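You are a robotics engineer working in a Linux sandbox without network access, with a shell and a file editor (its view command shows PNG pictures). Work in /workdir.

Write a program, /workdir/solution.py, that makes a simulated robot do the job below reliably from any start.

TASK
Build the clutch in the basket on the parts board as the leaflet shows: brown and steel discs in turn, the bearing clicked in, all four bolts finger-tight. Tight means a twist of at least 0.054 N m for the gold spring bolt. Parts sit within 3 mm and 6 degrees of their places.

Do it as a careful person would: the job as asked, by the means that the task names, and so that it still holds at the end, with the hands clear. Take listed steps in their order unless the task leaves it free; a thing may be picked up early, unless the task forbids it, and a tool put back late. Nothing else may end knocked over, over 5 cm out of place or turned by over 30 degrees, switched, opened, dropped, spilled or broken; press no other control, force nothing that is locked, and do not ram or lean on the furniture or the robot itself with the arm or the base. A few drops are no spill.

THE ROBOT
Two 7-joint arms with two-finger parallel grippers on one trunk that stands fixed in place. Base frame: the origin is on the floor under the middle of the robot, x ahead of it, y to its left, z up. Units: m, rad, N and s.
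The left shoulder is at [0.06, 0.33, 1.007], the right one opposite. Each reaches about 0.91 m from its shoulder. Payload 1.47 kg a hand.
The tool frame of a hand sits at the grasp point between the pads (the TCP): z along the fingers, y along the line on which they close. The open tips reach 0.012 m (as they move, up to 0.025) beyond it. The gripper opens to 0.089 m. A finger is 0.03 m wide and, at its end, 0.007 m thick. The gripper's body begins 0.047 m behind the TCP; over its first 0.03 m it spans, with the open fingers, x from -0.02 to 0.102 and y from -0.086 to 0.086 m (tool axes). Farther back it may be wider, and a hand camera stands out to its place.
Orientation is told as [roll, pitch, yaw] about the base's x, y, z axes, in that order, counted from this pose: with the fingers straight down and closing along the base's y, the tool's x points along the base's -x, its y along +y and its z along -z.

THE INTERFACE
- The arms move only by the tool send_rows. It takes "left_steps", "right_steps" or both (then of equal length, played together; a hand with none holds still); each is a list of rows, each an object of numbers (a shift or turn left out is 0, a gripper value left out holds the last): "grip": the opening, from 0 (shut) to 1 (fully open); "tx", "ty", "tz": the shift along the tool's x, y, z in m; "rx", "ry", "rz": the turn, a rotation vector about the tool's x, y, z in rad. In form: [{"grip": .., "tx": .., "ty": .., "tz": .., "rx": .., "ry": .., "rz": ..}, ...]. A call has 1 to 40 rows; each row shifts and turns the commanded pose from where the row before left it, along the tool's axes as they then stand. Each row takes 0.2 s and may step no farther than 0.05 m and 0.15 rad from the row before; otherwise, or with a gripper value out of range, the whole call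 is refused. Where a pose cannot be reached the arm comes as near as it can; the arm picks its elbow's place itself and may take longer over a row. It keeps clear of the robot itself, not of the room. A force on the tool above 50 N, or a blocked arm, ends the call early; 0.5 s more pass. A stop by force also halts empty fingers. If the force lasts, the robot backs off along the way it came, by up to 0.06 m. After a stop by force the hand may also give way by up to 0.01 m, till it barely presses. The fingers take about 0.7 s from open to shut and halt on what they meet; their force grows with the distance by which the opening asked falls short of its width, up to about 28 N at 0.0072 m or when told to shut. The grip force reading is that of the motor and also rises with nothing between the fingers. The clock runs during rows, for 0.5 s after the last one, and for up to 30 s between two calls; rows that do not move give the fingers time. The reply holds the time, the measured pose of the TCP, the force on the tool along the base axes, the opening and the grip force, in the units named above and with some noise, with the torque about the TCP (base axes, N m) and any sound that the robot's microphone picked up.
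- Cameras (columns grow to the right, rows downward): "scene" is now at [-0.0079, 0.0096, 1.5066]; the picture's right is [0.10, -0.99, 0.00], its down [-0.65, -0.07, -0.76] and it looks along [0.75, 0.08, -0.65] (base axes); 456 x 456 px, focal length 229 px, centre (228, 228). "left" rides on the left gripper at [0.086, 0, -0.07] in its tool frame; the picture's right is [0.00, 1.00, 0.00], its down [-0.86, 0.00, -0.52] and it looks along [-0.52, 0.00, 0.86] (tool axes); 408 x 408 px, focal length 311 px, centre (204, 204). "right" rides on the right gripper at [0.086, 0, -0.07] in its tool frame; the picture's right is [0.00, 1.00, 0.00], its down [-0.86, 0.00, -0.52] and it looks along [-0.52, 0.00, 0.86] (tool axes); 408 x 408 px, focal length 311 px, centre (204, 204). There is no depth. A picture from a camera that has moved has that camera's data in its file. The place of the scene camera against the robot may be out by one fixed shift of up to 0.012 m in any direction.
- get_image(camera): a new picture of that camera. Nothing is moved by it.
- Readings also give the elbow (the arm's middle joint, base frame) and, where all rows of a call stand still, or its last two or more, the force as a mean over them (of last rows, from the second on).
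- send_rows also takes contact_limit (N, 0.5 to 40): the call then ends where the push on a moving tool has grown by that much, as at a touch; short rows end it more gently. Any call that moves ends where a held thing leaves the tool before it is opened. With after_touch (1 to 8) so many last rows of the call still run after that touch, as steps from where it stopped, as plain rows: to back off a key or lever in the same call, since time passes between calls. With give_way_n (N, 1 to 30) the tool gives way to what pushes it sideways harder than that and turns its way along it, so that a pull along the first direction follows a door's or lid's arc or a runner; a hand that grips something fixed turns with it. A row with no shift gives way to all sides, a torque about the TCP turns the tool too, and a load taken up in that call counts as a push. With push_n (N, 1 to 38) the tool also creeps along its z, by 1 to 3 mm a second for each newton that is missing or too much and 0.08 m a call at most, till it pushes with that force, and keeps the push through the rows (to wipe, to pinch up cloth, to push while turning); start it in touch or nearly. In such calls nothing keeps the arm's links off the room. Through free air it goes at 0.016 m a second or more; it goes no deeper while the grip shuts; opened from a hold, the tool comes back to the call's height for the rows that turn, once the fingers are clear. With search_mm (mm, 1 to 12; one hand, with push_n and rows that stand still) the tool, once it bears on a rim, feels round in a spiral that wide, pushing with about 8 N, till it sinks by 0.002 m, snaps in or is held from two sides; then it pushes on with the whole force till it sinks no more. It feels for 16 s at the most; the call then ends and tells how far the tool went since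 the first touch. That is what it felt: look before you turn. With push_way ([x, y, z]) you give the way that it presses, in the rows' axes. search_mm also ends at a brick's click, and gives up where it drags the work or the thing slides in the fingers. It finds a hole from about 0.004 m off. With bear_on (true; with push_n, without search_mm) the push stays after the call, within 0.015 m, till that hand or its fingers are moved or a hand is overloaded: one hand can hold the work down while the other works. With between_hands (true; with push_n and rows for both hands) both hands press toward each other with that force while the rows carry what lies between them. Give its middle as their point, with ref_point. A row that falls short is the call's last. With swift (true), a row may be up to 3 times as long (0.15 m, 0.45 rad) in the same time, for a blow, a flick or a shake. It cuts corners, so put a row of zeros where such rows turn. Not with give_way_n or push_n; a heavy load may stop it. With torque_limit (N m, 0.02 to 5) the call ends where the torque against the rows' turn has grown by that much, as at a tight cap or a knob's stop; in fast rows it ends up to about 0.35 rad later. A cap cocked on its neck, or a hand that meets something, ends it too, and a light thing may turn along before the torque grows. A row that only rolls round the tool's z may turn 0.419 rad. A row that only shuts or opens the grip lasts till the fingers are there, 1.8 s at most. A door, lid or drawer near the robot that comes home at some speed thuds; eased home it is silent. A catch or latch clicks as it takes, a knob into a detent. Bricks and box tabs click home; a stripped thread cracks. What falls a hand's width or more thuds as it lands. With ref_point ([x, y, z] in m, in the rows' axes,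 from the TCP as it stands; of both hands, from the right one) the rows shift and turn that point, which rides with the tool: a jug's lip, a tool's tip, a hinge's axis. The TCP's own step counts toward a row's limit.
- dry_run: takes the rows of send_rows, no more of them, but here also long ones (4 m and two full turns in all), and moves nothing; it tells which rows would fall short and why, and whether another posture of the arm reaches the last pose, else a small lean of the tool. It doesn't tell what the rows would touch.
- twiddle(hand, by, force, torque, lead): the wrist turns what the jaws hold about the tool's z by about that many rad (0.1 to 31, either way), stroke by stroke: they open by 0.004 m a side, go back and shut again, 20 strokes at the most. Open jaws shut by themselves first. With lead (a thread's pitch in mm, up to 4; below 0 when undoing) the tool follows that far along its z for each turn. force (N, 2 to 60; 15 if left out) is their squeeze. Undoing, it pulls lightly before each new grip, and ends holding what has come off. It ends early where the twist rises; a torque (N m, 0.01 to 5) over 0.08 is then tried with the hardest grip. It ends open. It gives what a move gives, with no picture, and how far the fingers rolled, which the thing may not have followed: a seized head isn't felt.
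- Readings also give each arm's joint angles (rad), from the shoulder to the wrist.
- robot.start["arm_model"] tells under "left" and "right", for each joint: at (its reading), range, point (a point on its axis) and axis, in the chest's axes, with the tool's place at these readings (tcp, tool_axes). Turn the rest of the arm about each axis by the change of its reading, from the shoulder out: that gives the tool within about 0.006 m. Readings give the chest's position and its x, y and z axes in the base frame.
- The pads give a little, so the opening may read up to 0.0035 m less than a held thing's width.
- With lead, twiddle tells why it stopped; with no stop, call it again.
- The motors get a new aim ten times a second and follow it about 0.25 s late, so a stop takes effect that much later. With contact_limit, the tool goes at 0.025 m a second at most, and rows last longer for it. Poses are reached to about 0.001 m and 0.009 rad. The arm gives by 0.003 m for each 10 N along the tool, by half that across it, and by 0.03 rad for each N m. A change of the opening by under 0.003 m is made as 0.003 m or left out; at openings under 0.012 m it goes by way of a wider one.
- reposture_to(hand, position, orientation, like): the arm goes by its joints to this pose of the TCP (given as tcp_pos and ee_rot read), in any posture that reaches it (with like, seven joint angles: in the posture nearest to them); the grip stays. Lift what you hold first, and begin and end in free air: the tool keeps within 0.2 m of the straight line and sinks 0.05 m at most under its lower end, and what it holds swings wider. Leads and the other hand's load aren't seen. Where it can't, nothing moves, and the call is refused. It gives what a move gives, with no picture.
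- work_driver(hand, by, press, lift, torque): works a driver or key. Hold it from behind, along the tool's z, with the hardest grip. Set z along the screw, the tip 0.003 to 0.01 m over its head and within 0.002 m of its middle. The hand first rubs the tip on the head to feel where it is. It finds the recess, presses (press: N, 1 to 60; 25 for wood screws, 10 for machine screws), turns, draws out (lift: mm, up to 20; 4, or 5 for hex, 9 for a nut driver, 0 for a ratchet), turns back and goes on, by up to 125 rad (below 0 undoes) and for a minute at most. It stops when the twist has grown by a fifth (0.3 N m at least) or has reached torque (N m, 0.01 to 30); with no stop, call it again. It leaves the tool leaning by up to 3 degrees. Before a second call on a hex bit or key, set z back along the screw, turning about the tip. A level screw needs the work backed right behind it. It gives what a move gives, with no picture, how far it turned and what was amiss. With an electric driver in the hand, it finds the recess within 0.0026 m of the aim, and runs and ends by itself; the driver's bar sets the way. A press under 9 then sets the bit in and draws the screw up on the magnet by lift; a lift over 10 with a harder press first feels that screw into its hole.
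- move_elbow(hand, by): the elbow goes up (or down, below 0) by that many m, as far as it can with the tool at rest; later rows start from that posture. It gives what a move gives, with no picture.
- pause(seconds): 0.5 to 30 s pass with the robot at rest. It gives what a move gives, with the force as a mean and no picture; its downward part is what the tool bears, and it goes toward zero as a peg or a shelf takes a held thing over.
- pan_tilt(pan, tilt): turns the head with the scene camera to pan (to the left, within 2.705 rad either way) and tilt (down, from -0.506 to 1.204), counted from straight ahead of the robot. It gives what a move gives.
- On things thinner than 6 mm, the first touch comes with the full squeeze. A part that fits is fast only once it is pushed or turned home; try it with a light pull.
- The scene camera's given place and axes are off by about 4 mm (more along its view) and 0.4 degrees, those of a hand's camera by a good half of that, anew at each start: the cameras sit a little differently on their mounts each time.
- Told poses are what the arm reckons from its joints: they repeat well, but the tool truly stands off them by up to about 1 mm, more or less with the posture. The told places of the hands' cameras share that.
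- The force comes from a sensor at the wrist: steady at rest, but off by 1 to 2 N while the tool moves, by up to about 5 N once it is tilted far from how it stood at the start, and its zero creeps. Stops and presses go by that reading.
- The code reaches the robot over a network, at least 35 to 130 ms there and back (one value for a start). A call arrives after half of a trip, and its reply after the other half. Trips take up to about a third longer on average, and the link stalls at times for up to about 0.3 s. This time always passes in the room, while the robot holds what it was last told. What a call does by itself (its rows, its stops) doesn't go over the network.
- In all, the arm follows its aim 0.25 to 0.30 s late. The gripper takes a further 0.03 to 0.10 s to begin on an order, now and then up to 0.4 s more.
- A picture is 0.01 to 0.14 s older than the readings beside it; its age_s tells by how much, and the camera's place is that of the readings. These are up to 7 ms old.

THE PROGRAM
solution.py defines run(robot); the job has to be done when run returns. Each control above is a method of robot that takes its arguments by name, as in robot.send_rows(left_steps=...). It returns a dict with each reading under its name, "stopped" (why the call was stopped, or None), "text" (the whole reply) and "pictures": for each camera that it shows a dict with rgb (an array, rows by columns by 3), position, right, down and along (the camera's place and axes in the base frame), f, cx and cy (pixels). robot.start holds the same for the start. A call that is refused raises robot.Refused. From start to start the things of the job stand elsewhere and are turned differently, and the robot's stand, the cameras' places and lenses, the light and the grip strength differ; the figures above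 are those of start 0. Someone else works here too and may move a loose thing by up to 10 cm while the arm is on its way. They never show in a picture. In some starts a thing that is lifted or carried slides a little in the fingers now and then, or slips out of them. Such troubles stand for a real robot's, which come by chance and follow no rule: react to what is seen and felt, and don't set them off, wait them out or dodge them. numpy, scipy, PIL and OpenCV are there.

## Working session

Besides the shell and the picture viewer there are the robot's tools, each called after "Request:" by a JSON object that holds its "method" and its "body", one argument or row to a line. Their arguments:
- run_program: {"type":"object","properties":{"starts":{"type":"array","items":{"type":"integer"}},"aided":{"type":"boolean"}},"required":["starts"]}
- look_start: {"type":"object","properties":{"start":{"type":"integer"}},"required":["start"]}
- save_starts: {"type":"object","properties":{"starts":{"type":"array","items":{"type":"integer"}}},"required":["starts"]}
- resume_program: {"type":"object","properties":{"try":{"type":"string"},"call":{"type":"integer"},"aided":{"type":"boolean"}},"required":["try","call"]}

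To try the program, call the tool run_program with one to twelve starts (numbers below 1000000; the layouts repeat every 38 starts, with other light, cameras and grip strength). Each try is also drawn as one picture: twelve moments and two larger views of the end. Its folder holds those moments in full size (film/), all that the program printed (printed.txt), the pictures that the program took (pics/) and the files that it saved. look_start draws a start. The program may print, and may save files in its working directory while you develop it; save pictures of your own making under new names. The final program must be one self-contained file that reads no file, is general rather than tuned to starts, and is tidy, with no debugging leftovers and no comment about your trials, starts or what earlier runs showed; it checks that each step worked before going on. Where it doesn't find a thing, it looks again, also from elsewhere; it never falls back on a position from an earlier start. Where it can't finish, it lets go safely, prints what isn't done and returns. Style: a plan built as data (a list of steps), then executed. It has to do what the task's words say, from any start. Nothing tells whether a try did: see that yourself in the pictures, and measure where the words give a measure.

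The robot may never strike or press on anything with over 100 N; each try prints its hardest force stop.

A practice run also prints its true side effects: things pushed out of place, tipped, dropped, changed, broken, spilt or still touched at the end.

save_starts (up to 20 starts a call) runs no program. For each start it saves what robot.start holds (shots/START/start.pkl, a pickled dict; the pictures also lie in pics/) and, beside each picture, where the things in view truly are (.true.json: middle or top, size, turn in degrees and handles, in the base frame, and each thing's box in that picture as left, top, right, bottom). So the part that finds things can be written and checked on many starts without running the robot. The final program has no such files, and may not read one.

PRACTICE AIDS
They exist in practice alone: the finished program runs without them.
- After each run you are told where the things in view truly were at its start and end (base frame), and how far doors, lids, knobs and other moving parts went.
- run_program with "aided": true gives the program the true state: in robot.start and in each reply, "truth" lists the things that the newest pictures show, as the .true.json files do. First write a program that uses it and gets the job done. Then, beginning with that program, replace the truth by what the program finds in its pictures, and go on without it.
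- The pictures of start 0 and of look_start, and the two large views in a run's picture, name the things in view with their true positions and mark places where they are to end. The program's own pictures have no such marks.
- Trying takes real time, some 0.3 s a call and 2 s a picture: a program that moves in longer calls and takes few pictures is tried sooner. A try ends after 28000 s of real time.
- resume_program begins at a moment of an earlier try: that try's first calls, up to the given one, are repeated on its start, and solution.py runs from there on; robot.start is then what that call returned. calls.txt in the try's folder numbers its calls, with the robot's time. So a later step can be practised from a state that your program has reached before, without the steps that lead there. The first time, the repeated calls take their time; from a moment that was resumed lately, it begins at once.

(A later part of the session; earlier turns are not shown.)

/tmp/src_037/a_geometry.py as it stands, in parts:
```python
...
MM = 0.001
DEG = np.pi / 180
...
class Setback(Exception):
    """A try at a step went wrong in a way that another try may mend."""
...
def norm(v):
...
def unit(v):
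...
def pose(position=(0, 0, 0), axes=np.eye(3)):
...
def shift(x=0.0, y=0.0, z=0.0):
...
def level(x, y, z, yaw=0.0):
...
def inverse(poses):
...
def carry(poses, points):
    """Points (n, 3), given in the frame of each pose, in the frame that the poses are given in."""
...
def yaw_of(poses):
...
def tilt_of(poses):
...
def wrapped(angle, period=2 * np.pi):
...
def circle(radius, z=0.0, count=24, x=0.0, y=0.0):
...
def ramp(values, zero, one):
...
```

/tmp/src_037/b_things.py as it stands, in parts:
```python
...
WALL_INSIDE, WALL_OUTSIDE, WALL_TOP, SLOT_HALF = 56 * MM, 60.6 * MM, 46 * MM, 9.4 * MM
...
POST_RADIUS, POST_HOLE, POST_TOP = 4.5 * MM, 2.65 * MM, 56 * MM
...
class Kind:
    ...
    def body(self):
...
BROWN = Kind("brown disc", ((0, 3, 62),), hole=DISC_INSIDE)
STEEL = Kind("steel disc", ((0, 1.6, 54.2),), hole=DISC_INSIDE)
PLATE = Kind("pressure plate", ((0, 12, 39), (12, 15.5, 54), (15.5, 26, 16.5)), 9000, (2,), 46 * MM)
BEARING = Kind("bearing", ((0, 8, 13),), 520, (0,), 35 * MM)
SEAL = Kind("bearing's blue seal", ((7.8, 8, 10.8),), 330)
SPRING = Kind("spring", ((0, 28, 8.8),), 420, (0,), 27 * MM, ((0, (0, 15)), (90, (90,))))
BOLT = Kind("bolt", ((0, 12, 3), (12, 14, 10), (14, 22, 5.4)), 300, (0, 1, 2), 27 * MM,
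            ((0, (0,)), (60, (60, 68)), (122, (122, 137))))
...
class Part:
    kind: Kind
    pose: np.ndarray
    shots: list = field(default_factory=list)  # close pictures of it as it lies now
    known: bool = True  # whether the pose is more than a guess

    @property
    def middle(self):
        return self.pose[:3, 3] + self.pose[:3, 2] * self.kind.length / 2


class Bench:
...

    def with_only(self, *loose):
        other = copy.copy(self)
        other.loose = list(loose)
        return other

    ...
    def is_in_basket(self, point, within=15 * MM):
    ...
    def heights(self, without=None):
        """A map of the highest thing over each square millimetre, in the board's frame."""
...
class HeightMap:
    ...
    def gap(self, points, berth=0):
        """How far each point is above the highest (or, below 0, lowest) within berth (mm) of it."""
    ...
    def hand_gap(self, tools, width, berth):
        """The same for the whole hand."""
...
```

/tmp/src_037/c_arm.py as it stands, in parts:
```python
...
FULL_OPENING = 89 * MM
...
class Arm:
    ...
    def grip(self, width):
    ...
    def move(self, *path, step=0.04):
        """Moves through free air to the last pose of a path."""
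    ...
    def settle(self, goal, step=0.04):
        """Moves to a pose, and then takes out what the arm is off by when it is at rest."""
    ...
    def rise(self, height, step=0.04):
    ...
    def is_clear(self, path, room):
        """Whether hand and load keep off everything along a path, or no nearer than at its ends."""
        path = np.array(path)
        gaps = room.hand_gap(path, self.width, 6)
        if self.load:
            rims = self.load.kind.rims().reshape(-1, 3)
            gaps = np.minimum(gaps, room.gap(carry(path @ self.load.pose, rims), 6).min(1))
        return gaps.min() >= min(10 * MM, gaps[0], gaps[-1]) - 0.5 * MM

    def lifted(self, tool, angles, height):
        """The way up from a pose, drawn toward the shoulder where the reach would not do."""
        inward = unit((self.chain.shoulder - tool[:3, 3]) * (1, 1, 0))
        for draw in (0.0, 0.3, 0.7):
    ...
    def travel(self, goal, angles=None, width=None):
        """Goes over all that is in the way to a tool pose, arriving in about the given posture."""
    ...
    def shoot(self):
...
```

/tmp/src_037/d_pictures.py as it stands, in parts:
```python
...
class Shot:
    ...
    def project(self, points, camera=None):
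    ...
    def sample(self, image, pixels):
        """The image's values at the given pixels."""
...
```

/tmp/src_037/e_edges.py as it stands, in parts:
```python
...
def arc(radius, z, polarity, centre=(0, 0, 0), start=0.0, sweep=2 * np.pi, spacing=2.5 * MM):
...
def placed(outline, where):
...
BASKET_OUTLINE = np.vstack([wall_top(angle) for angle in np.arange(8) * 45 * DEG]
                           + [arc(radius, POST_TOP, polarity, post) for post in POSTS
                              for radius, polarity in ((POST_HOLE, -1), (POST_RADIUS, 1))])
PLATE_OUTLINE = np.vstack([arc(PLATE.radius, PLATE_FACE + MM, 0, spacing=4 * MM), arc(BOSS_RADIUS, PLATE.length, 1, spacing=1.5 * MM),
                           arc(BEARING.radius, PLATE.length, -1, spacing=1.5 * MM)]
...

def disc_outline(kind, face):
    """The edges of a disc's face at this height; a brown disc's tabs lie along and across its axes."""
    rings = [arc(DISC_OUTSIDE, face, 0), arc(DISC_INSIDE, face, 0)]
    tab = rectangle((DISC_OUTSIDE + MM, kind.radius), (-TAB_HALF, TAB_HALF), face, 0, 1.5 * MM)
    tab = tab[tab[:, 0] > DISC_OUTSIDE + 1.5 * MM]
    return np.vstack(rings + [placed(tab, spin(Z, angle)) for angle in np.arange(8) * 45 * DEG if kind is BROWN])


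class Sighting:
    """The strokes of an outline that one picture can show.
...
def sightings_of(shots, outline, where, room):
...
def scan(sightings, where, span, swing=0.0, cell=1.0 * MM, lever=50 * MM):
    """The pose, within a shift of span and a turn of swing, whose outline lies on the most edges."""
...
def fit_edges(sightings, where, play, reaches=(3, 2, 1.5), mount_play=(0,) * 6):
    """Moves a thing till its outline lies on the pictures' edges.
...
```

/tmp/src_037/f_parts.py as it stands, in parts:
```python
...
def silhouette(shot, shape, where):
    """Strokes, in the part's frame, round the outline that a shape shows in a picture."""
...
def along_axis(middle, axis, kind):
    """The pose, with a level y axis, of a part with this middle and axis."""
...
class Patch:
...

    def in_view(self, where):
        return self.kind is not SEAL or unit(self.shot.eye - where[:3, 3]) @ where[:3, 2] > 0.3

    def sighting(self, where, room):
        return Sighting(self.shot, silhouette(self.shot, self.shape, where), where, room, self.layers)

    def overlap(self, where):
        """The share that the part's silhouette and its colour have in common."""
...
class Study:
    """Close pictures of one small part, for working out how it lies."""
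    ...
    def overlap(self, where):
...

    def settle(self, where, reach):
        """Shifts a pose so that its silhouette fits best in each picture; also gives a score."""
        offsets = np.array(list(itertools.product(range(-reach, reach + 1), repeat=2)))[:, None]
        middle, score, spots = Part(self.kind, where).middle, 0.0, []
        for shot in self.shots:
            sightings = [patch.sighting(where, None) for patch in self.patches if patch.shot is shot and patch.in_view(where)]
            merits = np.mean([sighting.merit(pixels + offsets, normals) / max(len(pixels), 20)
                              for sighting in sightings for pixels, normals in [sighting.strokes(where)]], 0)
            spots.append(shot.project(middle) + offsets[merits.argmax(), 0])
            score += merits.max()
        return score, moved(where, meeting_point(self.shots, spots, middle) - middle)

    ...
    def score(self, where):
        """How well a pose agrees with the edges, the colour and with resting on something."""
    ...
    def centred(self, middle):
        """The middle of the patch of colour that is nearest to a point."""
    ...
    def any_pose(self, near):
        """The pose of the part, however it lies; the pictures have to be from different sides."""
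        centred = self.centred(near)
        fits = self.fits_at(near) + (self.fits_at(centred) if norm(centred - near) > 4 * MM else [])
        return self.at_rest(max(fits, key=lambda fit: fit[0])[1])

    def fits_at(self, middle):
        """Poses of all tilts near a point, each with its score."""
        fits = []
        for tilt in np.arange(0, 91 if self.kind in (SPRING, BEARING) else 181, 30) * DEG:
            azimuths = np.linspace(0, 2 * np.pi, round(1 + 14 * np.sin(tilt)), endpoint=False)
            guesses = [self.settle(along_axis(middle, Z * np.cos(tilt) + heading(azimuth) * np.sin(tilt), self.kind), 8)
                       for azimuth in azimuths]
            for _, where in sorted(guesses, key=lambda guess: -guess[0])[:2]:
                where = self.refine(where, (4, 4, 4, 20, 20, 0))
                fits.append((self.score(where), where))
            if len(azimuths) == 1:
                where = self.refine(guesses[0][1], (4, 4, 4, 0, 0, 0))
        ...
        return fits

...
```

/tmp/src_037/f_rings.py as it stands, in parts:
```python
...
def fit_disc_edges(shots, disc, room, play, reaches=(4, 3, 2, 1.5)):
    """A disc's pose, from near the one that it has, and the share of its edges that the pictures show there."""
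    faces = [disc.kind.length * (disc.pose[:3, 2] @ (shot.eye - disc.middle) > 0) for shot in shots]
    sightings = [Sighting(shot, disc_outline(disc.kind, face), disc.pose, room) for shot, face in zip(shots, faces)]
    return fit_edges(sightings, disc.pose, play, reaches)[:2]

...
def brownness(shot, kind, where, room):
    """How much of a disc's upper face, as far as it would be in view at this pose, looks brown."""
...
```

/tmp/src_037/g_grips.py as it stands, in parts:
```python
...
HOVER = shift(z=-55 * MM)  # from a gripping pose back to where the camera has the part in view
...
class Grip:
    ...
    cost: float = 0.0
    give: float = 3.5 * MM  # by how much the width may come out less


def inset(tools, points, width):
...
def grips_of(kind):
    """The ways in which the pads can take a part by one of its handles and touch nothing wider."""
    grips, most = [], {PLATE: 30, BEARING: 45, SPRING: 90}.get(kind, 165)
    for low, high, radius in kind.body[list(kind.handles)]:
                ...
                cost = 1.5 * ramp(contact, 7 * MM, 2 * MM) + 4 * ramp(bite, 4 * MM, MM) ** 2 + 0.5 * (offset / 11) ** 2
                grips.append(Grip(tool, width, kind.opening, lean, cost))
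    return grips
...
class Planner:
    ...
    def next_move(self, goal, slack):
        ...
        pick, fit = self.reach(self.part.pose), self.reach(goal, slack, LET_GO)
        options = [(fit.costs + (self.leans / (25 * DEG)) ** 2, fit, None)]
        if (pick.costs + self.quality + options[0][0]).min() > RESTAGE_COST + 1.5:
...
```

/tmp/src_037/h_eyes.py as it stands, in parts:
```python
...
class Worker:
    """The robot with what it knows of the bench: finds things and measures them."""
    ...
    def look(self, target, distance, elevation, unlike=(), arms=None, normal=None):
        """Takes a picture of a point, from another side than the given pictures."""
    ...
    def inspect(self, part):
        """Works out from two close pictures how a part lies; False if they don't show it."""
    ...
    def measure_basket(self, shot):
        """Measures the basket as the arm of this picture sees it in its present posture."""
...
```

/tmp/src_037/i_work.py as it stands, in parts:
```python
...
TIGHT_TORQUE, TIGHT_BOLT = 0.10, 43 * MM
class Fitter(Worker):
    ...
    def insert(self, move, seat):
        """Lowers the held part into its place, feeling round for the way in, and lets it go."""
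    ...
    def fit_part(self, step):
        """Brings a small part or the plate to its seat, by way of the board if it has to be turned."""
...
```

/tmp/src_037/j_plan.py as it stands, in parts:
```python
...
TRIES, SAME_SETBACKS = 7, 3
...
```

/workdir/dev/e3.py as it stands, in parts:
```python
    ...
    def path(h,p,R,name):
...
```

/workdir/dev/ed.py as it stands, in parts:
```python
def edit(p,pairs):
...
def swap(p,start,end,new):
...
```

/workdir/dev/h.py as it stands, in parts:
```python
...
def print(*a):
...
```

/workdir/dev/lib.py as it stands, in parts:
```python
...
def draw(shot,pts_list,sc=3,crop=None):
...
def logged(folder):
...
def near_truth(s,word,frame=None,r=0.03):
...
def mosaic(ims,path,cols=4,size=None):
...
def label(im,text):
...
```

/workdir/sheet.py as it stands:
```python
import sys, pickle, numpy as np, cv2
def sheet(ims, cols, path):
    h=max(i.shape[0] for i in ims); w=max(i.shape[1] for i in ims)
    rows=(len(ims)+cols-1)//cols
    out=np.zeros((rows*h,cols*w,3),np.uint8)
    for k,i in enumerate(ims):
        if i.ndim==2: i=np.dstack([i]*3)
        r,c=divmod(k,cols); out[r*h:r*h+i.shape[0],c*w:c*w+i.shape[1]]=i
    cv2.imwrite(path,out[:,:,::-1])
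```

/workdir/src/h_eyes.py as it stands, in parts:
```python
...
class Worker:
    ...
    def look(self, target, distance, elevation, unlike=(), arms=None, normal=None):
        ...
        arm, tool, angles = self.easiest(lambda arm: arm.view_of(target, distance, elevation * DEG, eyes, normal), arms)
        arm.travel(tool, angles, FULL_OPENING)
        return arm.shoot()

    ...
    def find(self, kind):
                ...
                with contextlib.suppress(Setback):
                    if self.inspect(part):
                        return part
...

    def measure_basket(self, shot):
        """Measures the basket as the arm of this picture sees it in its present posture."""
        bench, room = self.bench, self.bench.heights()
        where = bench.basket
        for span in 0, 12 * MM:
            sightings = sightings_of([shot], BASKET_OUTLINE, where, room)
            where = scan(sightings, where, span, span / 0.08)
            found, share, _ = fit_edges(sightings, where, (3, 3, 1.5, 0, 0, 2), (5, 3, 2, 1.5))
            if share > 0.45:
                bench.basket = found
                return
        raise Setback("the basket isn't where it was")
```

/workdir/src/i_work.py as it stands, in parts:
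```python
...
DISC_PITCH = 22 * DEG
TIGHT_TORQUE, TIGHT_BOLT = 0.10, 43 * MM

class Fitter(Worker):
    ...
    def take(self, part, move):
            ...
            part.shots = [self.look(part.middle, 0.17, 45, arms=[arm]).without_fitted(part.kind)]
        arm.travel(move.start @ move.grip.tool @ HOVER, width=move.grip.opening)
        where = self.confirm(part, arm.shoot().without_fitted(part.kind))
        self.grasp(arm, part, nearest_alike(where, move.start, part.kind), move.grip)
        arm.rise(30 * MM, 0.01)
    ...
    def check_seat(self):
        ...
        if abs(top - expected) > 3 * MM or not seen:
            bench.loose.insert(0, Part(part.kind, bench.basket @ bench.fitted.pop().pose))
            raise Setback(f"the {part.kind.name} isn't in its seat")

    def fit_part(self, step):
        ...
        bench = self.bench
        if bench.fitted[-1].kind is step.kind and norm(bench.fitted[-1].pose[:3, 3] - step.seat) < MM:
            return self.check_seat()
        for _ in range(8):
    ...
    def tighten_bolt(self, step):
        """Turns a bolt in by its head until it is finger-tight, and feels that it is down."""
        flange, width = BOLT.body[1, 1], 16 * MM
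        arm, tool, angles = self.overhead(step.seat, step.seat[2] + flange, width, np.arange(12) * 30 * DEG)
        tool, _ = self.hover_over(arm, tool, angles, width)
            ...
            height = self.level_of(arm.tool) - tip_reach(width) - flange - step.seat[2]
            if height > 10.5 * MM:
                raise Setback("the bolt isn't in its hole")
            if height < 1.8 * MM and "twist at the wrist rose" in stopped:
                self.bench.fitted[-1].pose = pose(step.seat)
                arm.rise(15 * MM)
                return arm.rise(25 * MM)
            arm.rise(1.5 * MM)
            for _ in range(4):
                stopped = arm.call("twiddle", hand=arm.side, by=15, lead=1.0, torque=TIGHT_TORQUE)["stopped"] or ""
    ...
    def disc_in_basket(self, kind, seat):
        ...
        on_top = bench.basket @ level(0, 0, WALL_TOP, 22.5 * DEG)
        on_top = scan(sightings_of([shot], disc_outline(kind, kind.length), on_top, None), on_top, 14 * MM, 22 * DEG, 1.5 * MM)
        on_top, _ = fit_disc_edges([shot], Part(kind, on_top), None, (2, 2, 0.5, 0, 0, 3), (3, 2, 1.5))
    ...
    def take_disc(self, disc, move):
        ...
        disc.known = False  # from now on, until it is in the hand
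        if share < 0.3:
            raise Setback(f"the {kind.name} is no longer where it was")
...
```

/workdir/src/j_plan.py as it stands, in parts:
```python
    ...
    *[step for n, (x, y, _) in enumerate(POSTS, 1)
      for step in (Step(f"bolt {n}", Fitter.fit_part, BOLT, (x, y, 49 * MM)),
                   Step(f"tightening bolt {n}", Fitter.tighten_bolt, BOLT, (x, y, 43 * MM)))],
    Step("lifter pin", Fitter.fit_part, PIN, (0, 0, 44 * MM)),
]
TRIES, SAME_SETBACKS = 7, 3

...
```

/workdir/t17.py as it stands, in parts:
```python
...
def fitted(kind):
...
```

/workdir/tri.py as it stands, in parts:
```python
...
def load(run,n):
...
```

View /workdir/v/a.png

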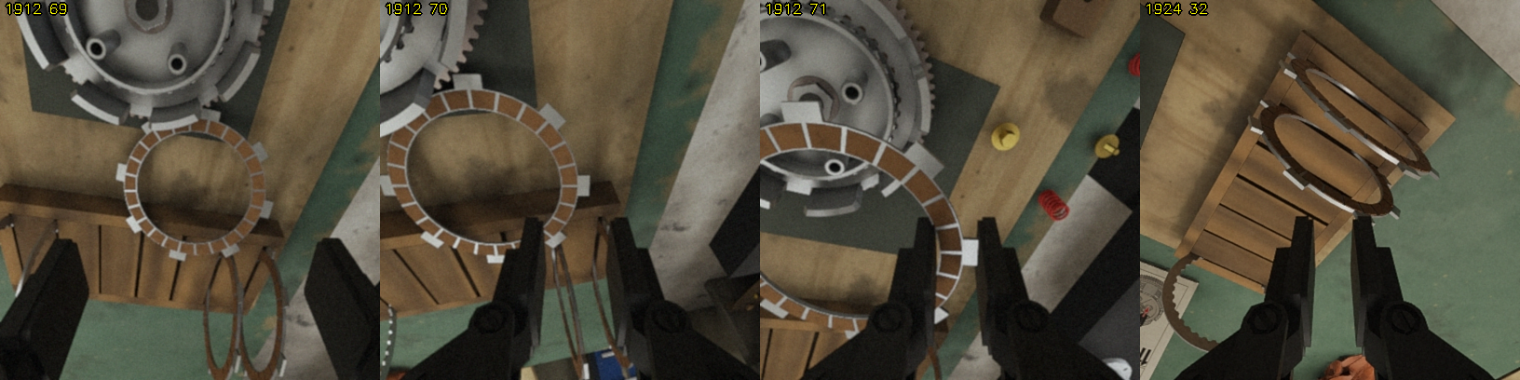

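```bash
cd /workdir && cat > /tmp/q.py <<'E'
exec(open('/workdir/dev/lib.py').read())
S=logged('038_start1924'); ims=[]
for i in 34,35,36,37,78:
    s=S[i]; b=s.bench; d=next(p for p in b.loose if p.kind is BROWN)
    print(i,s.e['tag'],s.e['call'],np.round((inverse(b.basket)@d.pose)[:3,3]/MM,1),round(yaw_of(inverse(b.basket)@d.pose)/DEG),near_truth(s,'brown'), np.round(b.basket[:3,3]/MM,1))
    if 'hover' in s.e['tag']:
        w=Worker.__new__(Fitter); w.bench=b; w.measure_basket(s); print('  basket',np.round(b.basket[:3,3]/MM,1),yaw_of(b.basket)/DEG)
        room=b.with_only().heights(); seated=b.basket@shift(z=28.7*MM)
        on_top = b.basket @ level(0, 0, WALL_TOP, 22.5 * DEG)
        on_top = scan(sightings_of([s], disc_outline(BROWN, BROWN.length), on_top, None), on_top, 14 * MM, 22 * DEG, 1.5 * MM)
        on_top, sh = fit_disc_edges([s], Part(BROWN, on_top), None, (2, 2, 0.5, 0, 0, 3), (3, 2, 1.5))
        print('  on_top',np.round((inverse(b.basket)@on_top)[:3,3]/MM,1),round(yaw_of(inverse(b.basket)@on_top)/DEG),sh,brownness(s,BROWN,on_top,room),brownness(s,BROWN,seated,room))
        ims.append(draw(s,[(carry(on_top,disc_outline(BROWN,0.003)[:,:3]),(0,255,0))],1))
    elif 'take' in s.e['tag']: ims.append(draw(s,[(carry(d.pose,disc_outline(BROWN,0.003)[:,:3]),(0,255,0))],1))
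mosaic(ims,'/workdir/v/a.png',4,380)
E
python3 /tmp/q.py | sed 's/np.float64//g' | cut -c1-230
```

```text
34 hover_over<disc_in_basket 258 [-0.  0. 46.] 0 [('brown', [-0.8, 5.2, 46.4], 0, (21.8)), ('brown', [-0.8, -0.8, 26.4], 0, (-180.2)), ('brown', [-0.8, -1.8, 21.4], 0, (-180.2))] [625.8 191.8 753.6]
  basket [625.1 190.  754. ] 0.26339776455422026
  on_top [-0.7  4.8 46. ] 24 0.2911392405063291 0.6871995 0.22040662
35 take_disc<fit_disc 262 [-0.7  4.8 46. ] 24 [('brown', [-0.1, 7.0, 46.0], 0, (21.7)), ('brown', [-0.1, 1.0, 26.0], 0, (-180.3)), ('brown', [-0.1, -0.0, 21.0], 0, (-180.3))] [625.1 190.  754. ]
36 hover_over<disc_in_basket 269 [-0.9  4.7 45.8] 24 [('brown', [-0.3, 6.9, 45.7], 0, (21.7)), ('brown', [-0.3, 0.9, 25.7], 0, (-180.3)), ('brown', [-0.3, -0.1, 20.7], 0, (-180.3))] [625.3 190.1 754.3]
  basket [625.2 190.2 754. ] 0.270821451551162
  on_top [ 5.  -7.6 45.9] 13 0.2607594936708861 0.12833498 0.22428739
37 look<search_disc 273 [-0.8  4.6 46. ] 24 [('brown', [-0.2, 6.8, 46.0], 0, (21.7)), ('brown', [-0.2, 0.8, 26.0], 0, (-180.3)), ('brown', [-0.2, -0.2, 21.0], 0, (-180.3))] [625.2 190.2 754. ]
78 hover_over<disc_in_basket 456 [-0.8  4.6 46. ] 24 [('brown', [-0.2, 6.8, 46.0], 0, (21.7)), ('brown', [-0.2, 0.8, 26.0], 0, (-180.3)), ('brown', [-0.2, -0.2, 21.0], 0, (-180.3))] [625.2 190.2 754. ]
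  basket [625.3 190.2 754. ] 0.18518950584590707
  on_top [-0.8  6.1 45.6] 23 0.3240506329113924 0.7513244 0.3018456
```

View /workdir/v/a.png

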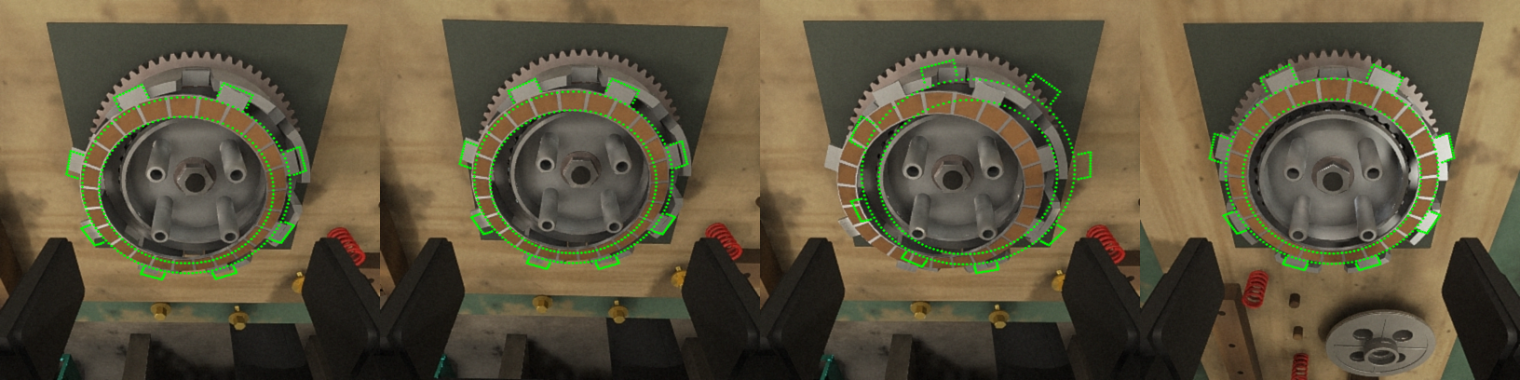

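```bash
cd /workdir && cat src/d_pictures.py | sed -n 1,75p; cat > dev/d1.py <<'E'
# brown disc on top of the basket, and discs in the rack: brightness against colour layers
exec(open('/workdir/dev/lib.py').read())
R={k:[] for k in ('grey','colour')}; T={(k,w):[] for k in R for w in ('rackB','rackS','top')}
for f in sorted(glob.glob('/workdir/runs/03[78]_*')):
    S=logged(os.path.basename(f))
    for s in S:
        b=s.bench; tag=s.e['tag']
        if tag=='hover_over<disc_in_basket' and 'brown' in s.e['step']:
            tr=[t for t in s.e['truth'] if 'brown' in t['name'] and abs(t['centre'][2]-0.8005)<0.003 and b.is_in_basket(np.array(t['centre']),0.02)]
            if not tr: continue
            w=Worker.__new__(Fitter); w.bench=b; w.measure_basket(s)
            for k,L in ('grey',None),('colour',s.layers):
                o=b.basket@level(0,0,WALL_TOP,22.5*DEG); out=disc_outline(BROWN,BROWN.length)
                o=scan([Sighting(s,out,o,None,L)],o,14*MM,22*DEG,1.5*MM)
                o,sh,_=fit_edges([Sighting(s,out,o,None,L)],o,(2,2,.5,0,0,3),(3,2,1.5))
                R[k].append((norm((o[:3,3]-tr[0]['centre'])[:2])/MM,abs(wrapped(yaw_of(o)-tr[0]['yaw']*DEG,45*DEG))/DEG,sh))
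        if tag=='take_disc<fit_disc':
            kind=BROWN if 'brown' in s.e['step'] else STEEL; d=next(p for p in b.loose if p.kind is kind); room=b.heights(without=d)
            tr=[np.array(t['centre']) for t in s.e['truth'] if kind.name.split()[0] in t['name'] and 'disc' in t['name'] and norm(np.array(t['centre'])-d.middle)<0.008]
            if not tr: continue
            for k,L in ('grey',None),('colour',s.layers):
                face=kind.length*(d.pose[:3,2]@(s.eye-d.middle)>0)
                o,sh,_=fit_edges([Sighting(s,disc_outline(kind,face),d.pose,room,L)],d.pose,(2,2,.3 if tilt_of(d.pose)<.07 else 2,1,1,1),(4,3,2,1.5))
                T[k,'top' if tilt_of(d.pose)<.07 else 'rack'+kind.name[0].upper()].append((norm(Part(kind,o).middle-tr[0])/MM,sh))
for k,v in R.items():
    v=np.array(v); print(k,len(v),'err',np.round(np.quantile(v[:,0],[.5,.9,1]),1),'yaw',np.round(np.quantile(v[:,1],[.5,.9,1]),1),'share',np.round(np.quantile(v[:,2],[0,.1,.5]),2))
for k,v in T.items():
    v=np.array(v); print(k,len(v),'err',np.round(np.quantile(v[:,0],[.5,.9,1]),1),'share',np.round(np.quantile(v[:,1],[0,.1,.5]),2))
E
time python3 dev/d1.py
```

```text
# --------------------------------------------------------------------------- pictures

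class Shot:
    """A picture with the pose of its camera, which rides on an arm or on the head."""

    def __init__(self, picture, arm=None):
        self.rgb, self.arm = np.asarray(picture["rgb"], np.float32), arm
        soft = np.log(cv2.GaussianBlur(self.rgb, None, 0.7) + 40)
        self.layers = soft @ np.float32([[1 / 3, 1.2, 0], [1 / 3, -1.2, -1.2], [1 / 3, 0, 1.2]])  # light, warm, cool
        self.told = aligned(picture["position"], picture["along"], picture["down"])
        self.focal, self.centre = picture["f"], np.array([picture["cx"], picture["cy"]]) - 0.5
        self.free = np.pad(np.ones(np.array(self.rgb.shape[:2]) - 4, np.uint8), 2)  # 0 where the view is hidden
        for box in finger_boxes(arm.width) if arm else ():
            self.hide(carry(self.camera @ inverse(CAMERA_ON_TOOL), np.array(list(itertools.product(*box)))), 7)

    @property
    def camera(self):
        return self.told @ self.arm.mount if self.arm else self.told

    @property
    def eye(self):
        return self.camera[:3, 3]

    def hues(self):
        """How much redder and how much bluer than the board each pixel is, and how bright."""
        red, green, blue = np.moveaxis(cv2.GaussianBlur(self.rgb, None, 0.6) + 4, -1, 0)
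        return np.log(red / green) - self.arm.wood[0], np.log(blue / green) - self.arm.wood[1], green

    def project(self, points, camera=None):
        camera = self.camera if camera is None else camera
        local = (points - camera[:3, 3]) @ camera[:3, :3]
        return self.centre + self.focal * local[..., :2] / np.maximum(local[..., 2:], 0.01)

    def ray(self, pixels):
        flat = (np.asarray(pixels, float) - self.centre) / self.focal
        return unit(flat @ self.camera[:3, :2].T + self.camera[:3, 2])

    def on_level(self, pixels, height):
        rays = self.ray(pixels)
        return self.eye + rays * ((height - self.eye[2]) / rays[..., 2])[..., None]

    def sample(self, image, pixels):
        """The image's values at the given pixels."""
        if not pixels.size:
            return np.zeros(pixels.shape[:-1] + image.shape[2:])
        count = pixels.size // 2
        rows = np.resize(np.float32(pixels), (count // 1024 + 1, 1024, 2))
        values = cv2.remap(np.float32(image), rows, None, cv2.INTER_LINEAR, borderMode=cv2.BORDER_REPLICATE)
        return values.reshape(-1, *image.shape[2:])[:count].reshape(pixels.shape[:-1] + image.shape[2:])

    def shows(self, pixels):
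        return self.sample(self.free, pixels) > 0.99

    def hide(self, corners, margin=2):
        hull = cv2.convexHull(np.int32(np.clip(self.project(corners), -3000, 3000)))
        cv2.fillConvexPoly(self.free, hull, 0)
        cv2.polylines(self.free, [hull], True, 0, 2 * margin)

    def without(self, *parts):
        """The same picture with some parts blanked out."""
        other = copy.copy(self)
        other.free = self.free.copy()
        for part in parts:
            for rims in carry(part.pose, part.kind.rims()):
                other.hide(rims, 3)
        return other

    def without_fitted(self, kind):
        return self.without(*[part for part in self.arm.bench.assembly() if part.kind is kind])


def rectangle_mask(points, xs, ys, grow=0.0):
    return ((points[..., 0] > xs[0] - grow) & (points[..., 0] < xs[1] + grow)
grey 66 err [ 1.1  2.  15.3] yaw [ 0.4  2.  14. ] share [0.26 0.31 0.43]
colour 66 err [0.9 1.8 2.2] yaw [ 0.4  1.  13.6] share [0.3  0.36 0.47]
('grey', 'rackB') 64 err [1.3 1.9 2.6] share [0.52 0.61 0.65]
('grey', 'rackS') 46 err [1.  1.3 1.7] share [0.71 0.75 0.8 ]
('grey', 'top') 65 err [1.2 2.  3.8] share [0.3  0.41 0.52]
('colour', 'rackB') 64 err [1.5 2.1 2.4] share [0.63 0.67 0.71]
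('colour', 'rackS') 46 err [1.  1.3 1.8] share [0.71 0.74 0.8 ]
('colour', 'top') 65 err [1.1 1.9 3.8] share [0.33 0.44 0.56]
real	1m51.342s
user	1m53.444s
sys	0m4.675s
```

```bash
cd /workdir && cat > /tmp/q.py <<'E'
exec(open('/workdir/dev/lib.py').read())
ims=[]
def crop(s,c,ring=True):
    u,v=s.project(c).astype(int); u=np.clip(u,40,367); v=np.clip(v,40,367)
    im=draw(s,[],5)[(v-38)*5:(v+38)*5,(u-38)*5:(u+38)*5]; return im
S=logged('038_start1927')
for i in 50,57,58,59:
    s=S[i]; t=[t for t in s.e['truth'] if 'bearing' in t['name']][0]; c=np.array(t['centre']); ims.append(label(crop(s,c),'%d d%.0f'%(i,norm(c-s.eye)/MM)))
    top=c+0.004*Z
    # radial brightness profile on the upper face, centred by symmetry
    best=max(((dx,dy) for dx in np.arange(-3,3.1,.25) for dy in np.arange(-3,3.1,.25)),key=lambda d:np.var([s.sample(s.layers[...,0],s.project(top+np.array([*d,0])*MM+circle(r*MM,count=40))).mean() for r in np.arange(2,13,.5)]))
    print(i,best,np.round([s.sample(s.layers[...,0],s.project(top+np.array([*best,0])*MM+circle(r*MM,count=40))).mean() for r in np.arange(2,15,.5)],1))
mosaic(ims,'/workdir/v/a.png',4,380)
E
python3 /tmp/q.py; sed -n 75,143p src/d_pictures.py
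```

```text
50 (np.float64(-0.75), np.float64(0.5)) [4.4 4.4 4.4 4.4 4.4 4.4 4.7 5.  5.1 5.1 5.  4.9 4.8 4.9 4.9 4.9 4.8 4.8 4.9 5.1 5.1 5.1 4.9 4.7 4.7 4.7]
57 (np.float64(-1.0), np.float64(1.25)) [4.3 4.3 4.2 4.2 4.3 4.5 5.  5.3 5.5 5.5 5.3 5.  4.7 4.7 4.7 4.7 4.7 4.8 5.1 5.4 5.5 5.4 5.2 5.  4.9 4.8]
58 (np.float64(0.0), np.float64(0.75)) [4.1 4.1 4.1 4.1 4.3 4.6 5.1 5.4 5.5 5.5 5.3 5.  4.9 4.9 4.9 4.8 4.8 5.  5.2 5.5 5.6 5.5 5.3 5.  4.8 4.8]
59 (np.float64(0.0), np.float64(0.25)) [4.2 4.3 4.3 4.3 4.3 4.4 4.8 5.1 5.3 5.3 5.  4.7 4.5 4.5 4.6 4.5 4.5 4.6 4.9 5.2 5.3 5.2 5.  4.7 4.7 4.7]
    return ((points[..., 0] > xs[0] - grow) & (points[..., 0] < xs[1] + grow)
            & (points[..., 1] > ys[0] - grow) & (points[..., 1] < ys[1] + grow))


def match_pattern(shots, feature, pattern, around, span, yaws, cell):
    """The level pose, within span of a point, at which a pattern best matches the pictures.

    feature(shot, pixels) rates pixels; pattern(points) tells where the rating should be high, and
    how much each point counts. Returns the pose and how well it matches (0 to 1).
    """
    def grid(half):
        return grid_points(ticks(half, cell), ticks(half, cell))

    def total(image, weights):
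        return cv2.matchTemplate(image, np.float32(weights), cv2.TM_CCORR)

    reach = round(norm(grid(0.5)[pattern(grid(0.5))[1] > 0]).max() / cell) * cell
    points = grid(span + reach) + around
    rating, seen = np.zeros((2,) + points.shape[:2], np.float32)
    for shot in shots:
        pixels = shot.project(points)
        shown = shot.shows(pixels)
        if shown.any():
            rating[shown] += feature(shot, pixels[shown])
        seen += shown
    rating, seen = rating / np.maximum(seen, 1), np.minimum(seen, 1)
    best = pose(around), 0.0
    for yaw in yaws:
        high, weight = pattern(grid(reach) @ spin(Z, yaw)[:3, :3])
        count = np.maximum(total(seen, weight), 1)
        share, mean = np.clip(total(seen, weight * high) / count, 0, 1), total(rating, weight) / count
        spread = np.maximum(total(rating ** 2, weight) / count - mean ** 2, 0.01)
        score = (total(rating, weight * high) / count - share * mean) / np.sqrt(spread * (share - share ** 2 + 0.01))
        score *= np.minimum(1, count / (0.4 * weight.sum()))
        spot = np.unravel_index(score.argmax(), score.shape)
        if score[spot] > best[1]:
            best = level(*(grid(span)[spot] + around), yaw), score[spot]
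    return best


def woodiness(shot, pixels):
    red, green, _ = np.moveaxis(shot.sample(shot.rgb, pixels), -1, 0)
    warmth = (red - green) / (red + green + 20)
    return 5 * np.clip(warmth - np.median(warmth), -0.11, 0.08)


def board_pattern(points):
    mat = rectangle_mask(points, (-MAT_HALF, MAT_HALF), (-MAT_HALF, MAT_HALF))
    wood = rectangle_mask(points, BOARD_X, BOARD_Y) & ~mat
    return wood, rectangle_mask(points, BOARD_X, BOARD_Y, 0.035) * (norm(points) > 0.06) * np.where(wood, 1, 2.0)


def mat_pattern(points):
    off_edge = np.abs(points).max(-1) - MAT_HALF
    return off_edge > 0, (np.abs(off_edge) < 0.012) * 1.0


def paper_map(shot):
    warm, cool, _ = shot.hues()
    return np.float32(ramp(warm, -0.33, -0.22) * ramp(cool, 0.06, 0.15))


def paleness(shot, pixels):
    return shot.sample(paper_map(shot), pixels)


def leaflet_pattern(points):
    front = (0, 0.07), (-LEAFLET_HALF, LEAFLET_HALF)
    return rectangle_mask(points, *front), rectangle_mask(points, *front, 0.045) * (points[..., 0] < 0.07) * 1.0
```

View /workdir/v/a.png

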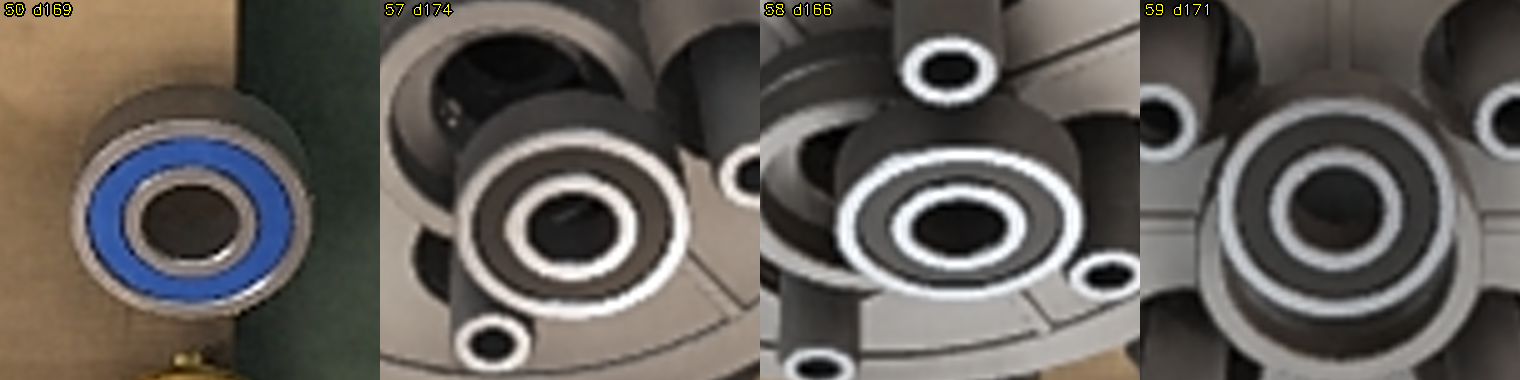

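```bash
cd /workdir && cat > /tmp/e.py <<'E'
exec(open('/workdir/dev/ed.py').read())
edit('src/c_arm.py',[('''        path = np.array(path)
        gaps = room.hand_gap(path, self.width, 6)
        if self.load:
            rims = self.load.kind.rims().reshape(-1, 3)
            gaps = np.minimum(gaps, room.gap(carry(path @ self.load.pose, rims), 6).min(1))
        return gaps.min() >= min(10 * MM, gaps[0], gaps[-1]) - 0.5 * MM
''','''        path = np.array(path)
        for berth in 6, 0:
            gaps = room.hand_gap(path, self.width, berth)
            if self.load:
                rims = self.load.kind.rims(96).reshape(-1, 3)
                gaps = np.minimum(gaps, room.gap(carry(path @ self.load.pose, rims), berth).min(1))
            if gaps.min() < min(10 * MM, max(0, gaps[0]), max(0, gaps[-1])) - 0.5 * MM and (berth == 0 or min(gaps[0], gaps[-1]) > 0):
                return False
        return True
''')])
edit('src/b_things.py',[('''BEARING = Kind("bearing", ((0, 8, 13),), 520, (0,), 35 * MM)''','''BEARING = Kind("bearing", ((0, 8, 13),), 520, (0,), 35 * MM, ((0, (0,)), (90, (90,))))'''),
('''    known: bool = True  # whether the pose is more than a guess
''','''    known: bool = True  # whether the pose is more than a guess
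    misses: int = 0  # how often the hand has gone for it in vain
'''),
('''    def with_only(self''','''    def note_unfitted(self):
        """Notes that the last part fitted isn't in its seat after all."""
        part = self.fitted.pop()
        self.loose.insert(0, Part(part.kind, self.basket @ part.pose))

    def is_last_fitted(self, kind, seat):
        return self.fitted[-1].kind is kind and norm((self.fitted[-1].pose[:3, 3] - seat)[:2]) < MM

    def with_only(self''')])
edit('src/f_parts.py',[('''        return Sighting(self.shot, silhouette(self.shot, self.shape, where), where, room, self.layers)
''','''        strokes, facing = silhouette(self.shot, self.shape, where), self.facing(where)
        if self.kind is BEARING and abs(facing) > 0.3:
            strokes = np.vstack([strokes, placed(BEARING_RINGS, shift(z=BEARING.length * (facing > 0)))])
        return Sighting(self.shot, strokes, where, room, self.layers)
'''),
('''    def in_view(self, where):
        return self.kind is not SEAL or unit(self.shot.eye - where[:3, 3]) @ where[:3, 2] > 0.3
''','''    def facing(self, where):
        return unit(self.shot.eye - where[:3, 3]) @ where[:3, 2]

    def in_view(self, where):
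        return self.kind is not SEAL or self.facing(where) > 0.3
'''),
('''        centred = self.centred(near)
        fits = self.fits_at(near) + (self.fits_at(centred) if norm(centred - near) > 4 * MM else [])
        return''','''        middles = [near, self.centred(near)]
        if self.kind is BEARING:
            middles.append(Part(BEARING, self.settle(along_axis(near, -Z, BEARING), 70, 2)[1]).middle)
        fits = [fit for k, middle in enumerate(middles) if all(norm(middle - other) > 4 * MM for other in middles[:k])
                for fit in self.fits_at(middle)]
        return'''),
("    def settle(self, where, reach):","    def settle(self, where, reach, step=1):"),
("range(-reach, reach + 1), repeat=2","range(-reach, reach + 1, step), repeat=2"),
("91 if self.kind in (SPRING, BEARING) else 181","91 if self.kind is SPRING else 181")])
edit('src/e_edges.py',[('''

def disc_outline(''','''BEARING_RINGS = np.vstack([arc(radius * MM, 0, 0, spacing=1.5 * MM) for radius in (5, 7.2, 11)])


def disc_outline(''')])
edit('src/f_rings.py',[("disc.pose, room) for shot, face","disc.pose, room, shot.layers) for shot, face")])
edit('src/g_grips.py',[("{PLATE: 30, BEARING: 45, SPRING: 90}.get(kind, 165)","{PLATE: 30, SPRING: 90}.get(kind, 165)"),
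('''    give: float = 3.5 * MM  # by how much the width may come out less
''','''    give: float = 3.5 * MM  # by how much the width may come out less
    swivel: float = 0.0  # how easily the part turns between the pads, from 0 to 1
'''),
("kind.opening, lean, cost))","kind.opening, lean, cost, swivel=ramp(contact, 3 * MM, 2 * MM)))"),
("options = [(fit.costs + (self.leans / (25 * DEG)) ** 2, fit, None)]","options = [(fit.costs + [(grip.lean / (25 * DEG)) ** 2 + 3 * grip.swivel for grip in self.grips], fit, None)]")])
edit('src/h_eyes.py',[("        arm.travel(tool, angles, FULL_OPENING)\n        return arm.shoot()","        arm.travel(tool, angles, None if arm.load else FULL_OPENING)\n        return arm.shoot()"),
("                    if self.inspect(part):","                    if part.misses < 2 and self.inspect(part):")])
swap('src/h_eyes.py','    def measure_basket(',None,'''    def measure_basket(self, shot):
        """Measures the basket as the arm of this picture sees it in its present posture."""
        bench, room = self.bench, self.bench.heights()
        found = basket_near(shot, bench.basket, room)
        if found is not None:
            bench.basket = found
            return
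        shot = self.look(bench.basket[:3, 3] + WALL_TOP * Z, 0.28, 75, arms=[shot.arm])
        where = scan(sightings_of([shot], BASKET_RIM, bench.basket, None), bench.basket, 0.11, cell=2 * MM)
        where = scan(sightings_of([shot], BASKET_OUTLINE, where, None), where, 3 * MM, 45 * DEG)
        found = basket_near(shot, where, None)
        if found is None:
            raise Setback("the basket isn't to be seen")
        bench.basket = found
        raise Setback("the basket isn't where it was")
''')
s=open('/workdir/src/e_edges.py').read()
s+='''

def basket_near(shot, where, room):
    """The basket's pose, if a picture shows it near the given one; else None."""
    for span in 0, 12 * MM:
        sightings = sightings_of([shot], BASKET_OUTLINE, where, room)
        found, share, _ = fit_edges(sightings, scan(sightings, where, span, span / 0.08), (3, 3, 1.5, 0, 0, 2), (5, 3, 2, 1.5))
        if share > (0.45 if room else 0.35):
            return found
    return None
'''
s=s.replace('PLATE_OUTLINE = np.vstack','BASKET_RIM = np.vstack([arc(WALL_OUTSIDE, WALL_TOP, 1, spacing=4 * MM), arc(WALL_INSIDE, WALL_TOP, -1, spacing=4 * MM)])\nPLATE_OUTLINE = np.vstack',1)
open('/workdir/src/e_edges.py','w').write(s)
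edit('src/i_work.py',[
("            bench.loose.insert(0, Part(part.kind, bench.basket @ bench.fitted.pop().pose))\n","            bench.note_unfitted()\n"),
("        if bench.fitted[-1].kind is step.kind and norm(bench.fitted[-1].pose[:3, 3] - step.seat) < MM:\n","        if bench.is_last_fitted(step.kind, step.seat):\n"),
("        arm.travel(move.start @ move.grip.tool @ HOVER, width=move.grip.opening)\n","        arm.travel(move.start @ move.grip.tool @ HOVER, width=move.grip.opening)\n        part.misses += 1  # unless it ends in the hand\n"),
("TIGHT_TORQUE, TIGHT_BOLT = 0.10, 43 * MM","TIGHT_TORQUE = 0.10\nLOOSE_BOLT, TIGHT_BOLT = 49 * MM, 43 * MM"),
('''        flange, width = BOLT.body[1, 1], 16 * MM
''','''        if not self.bench.is_last_fitted(BOLT, step.seat):
            self.fit_part(replace(step, seat=(*step.seat[:2], LOOSE_BOLT)))
        flange, width = BOLT.body[1, 1], 16 * MM
'''),
('''            if height > 10.5 * MM:
                raise Setback("the bolt isn't in its hole")
            if height < 1.8 * MM and "twist at the wrist rose" in stopped:
                self.bench.fitted[-1].pose = pose(step.seat)
                arm.rise(15 * MM)
                return arm.rise(25 * MM)
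            arm.rise(1.5 * MM)
''','''            if height < 3 * MM and "twist at the wrist rose" in stopped:
                self.bench.fitted[-1].pose = pose(step.seat)
                arm.rise(15 * MM)
                return arm.rise(25 * MM)
            arm.rise(1.5 * MM)
            if height > 10.5 * MM or ("nothing" in stopped and arm.grip(0) < 2 * POST_RADIUS + 0.4 * MM):
                arm.grip(width)
                self.bench.note_unfitted()
                raise Setback("the bolt isn't in its hole")
'''),
("        on_top = scan(sightings_of([shot], disc_outline(kind, kind.length), on_top, None), on_top, 14 * MM, 22 * DEG, 1.5 * MM)",
 "        on_top = scan([Sighting(shot, disc_outline(kind, kind.length), on_top, None, shot.layers)], on_top, 14 * MM, 22 * DEG, 1.5 * MM)"),
("        if share < 0.3:","        if share < 0.25:")])
edit('src/j_plan.py',[("(x, y, 49 * MM)","(x, y, LOOSE_BOLT)"),("(x, y, 43 * MM)","(x, y, TIGHT_BOLT)"),("TRIES, SAME_SETBACKS = 7, 3","TRIES, SAME_SETBACKS = 9, 4")])
E
python3 /tmp/e.py; cat > dev/b1.py <<'E'
# bearing poses from the logged pairs of close pictures
exec(open('/workdir/dev/lib.py').read())
for f in sorted(glob.glob('/workdir/runs/03[78]_*')):
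    S=logged(os.path.basename(f))
    for i,s in enumerate(S[:-1]):
        if s.e['step']=='bearing' and s.e['tag']=='look<inspect' and S[i+1].e['tag']=='look<inspect' and S[i-1].e['tag']!='look<inspect':
            b=s.bench; p=next(p for p in b.loose if p.kind is BEARING); T=[t for t in s.e['truth'] if 'bearing' in t['name']]
            t0=time.time(); st=Study(BEARING,S[i:i+2],b.heights(without=p)); w=st.any_pose(p.middle)
            print(f[-4:],i,'guess %.0f'%(norm(p.middle-T[0]['centre'])/MM) if T else 'NONE','err %.1f tilt %d/%d'%(norm(Part(BEARING,w).middle-T[0]['centre'])/MM,tilt_of(w)/DEG+.5,T[0]['tilt']) if T else '','score %.2f ov %.2f'%(st.score(w),st.overlap(w).min()),'%.0fs'%(time.time()-t0))
E
time python3 dev/b1.py
```

```text
1140 50 guess 2 err 1.4 tilt 0/0 score 0.61 ov 0.75 3s
1140 53 guess 2 err 0.6 tilt 0/0 score 0.62 ov 0.74 2s
1150 50 guess 6 err 0.7 tilt 0/0 score 0.63 ov 0.73 3s
1150 53 guess 1 err 1.0 tilt 0/0 score 0.64 ov 0.68 3s
1153 51 guess 11 err 3.6 tilt 122/47 score 0.42 ov 0.67 3s
1153 55 guess 5 err 0.8 tilt 0/0 score 0.64 ov 0.69 3s
1172 59 guess 1 err 0.5 tilt 0/0 score 0.64 ov 0.69 3s
1902 51 guess 10 err 1.5 tilt 56/54 score 0.58 ov 0.56 3s
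1906 51 guess 3 err 0.6 tilt 0/0 score 0.60 ov 0.66 3s
1906 54 guess 2 err 0.9 tilt 0/0 score 0.59 ov 0.63 2s
1907 50 guess 3 err 1.2 tilt 0/0 score 0.64 ov 0.71 3s
1907 53 guess 2 err 1.2 tilt 0/0 score 0.64 ov 0.79 2s
1911 50 guess 2 err 0.6 tilt 0/0 score 0.63 ov 0.67 3s
1911 53 guess 0 err 0.6 tilt 0/0 score 0.62 ov 0.69 2s
1916 51 guess 12 err 0.5 tilt 51/48 score 0.64 ov 0.84 3s
1917 53 guess 3 err 0.6 tilt 0/0 score 0.53 ov 0.68 3s
1924 97 guess 4 err 0.4 tilt 0/0 score 0.62 ov 0.69 3s
1927 50 guess 2 err 0.7 tilt 0/0 score 0.67 ov 0.68 3s
1927 53 guess 1 err 1.0 tilt 0/0 score 0.65 ov 0.68 2s
1927 57 guess 10 err 1.1 tilt 180/180 score 0.59 ov 0.57 4s
1927 60 guess 10 err 0.8 tilt 180/180 score 0.58 ov 0.53 4s
1927 63 guess 10 err 0.8 tilt 180/180 score 0.56 ov 0.47 3s
1928 53 guess 2 err 1.5 tilt 0/0 score 0.65 ov 0.67 3s
1928 56 guess 48 err 1.4 tilt 0/0 score 0.61 ov 0.53 5s
1934 59 guess 2 err 0.7 tilt 0/0 score 0.64 ov 0.69 3s
1936 50 guess 1 err 0.8 tilt 0/0 score 0.65 ov 0.73 2s
1936 54 guess 1 err 0.7 tilt 0/0 score 0.63 ov 0.70 2s
real	1m39.205s
user	1m37.372s
sys	0m2.131s
```

```bash
cd /workdir && cat > /tmp/q.py <<'E'
exec(open('/workdir/dev/lib.py').read())
S=logged('037_start1153'); s=S[51]; b=s.bench; p=next(p for p in b.loose if p.kind is BEARING); T=[t for t in s.e['truth'] if 'bearing' in t['name']][0]; c=np.array(T['centre'])
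st=Study(BEARING,S[51:53],b.heights(without=p)); w=st.any_pose(p.middle); ims=[]
for m in p.middle,st.centred(p.middle),c:
    print(np.round((m-c)/MM),[(round(sc,2),int(tilt_of(x)/DEG)) for sc,x in sorted(st.fits_at(m),key=lambda f:-f[0])[:4]])
for s in S[51:54]:
    u,v=np.clip(s.project(c).astype(int),50,357); ims.append(draw(s,[(carry(w,BEARING.rims(40).reshape(-1,3)),(0,255,0))],4)[(v-48)*4:(v+48)*4,(u-48)*4:(u+48)*4])
mosaic(ims,'/workdir/v/a.png',4,380)
E
python3 /tmp/q.py
```

```text
[-2. -6. -9.] [(np.float64(0.38), 55), (np.float64(0.36), 52), (np.float64(0.36), 139), (np.float64(0.29), 118)]
[1. 1. 1.] [(np.float64(0.42), 122), (np.float64(0.41), 138), (np.float64(0.41), 61), (np.float64(0.38), 61)]
[0. 0. 0.] [(np.float64(0.41), 122), (np.float64(0.4), 139), (np.float64(0.4), 60), (np.float64(0.38), 62)]
```

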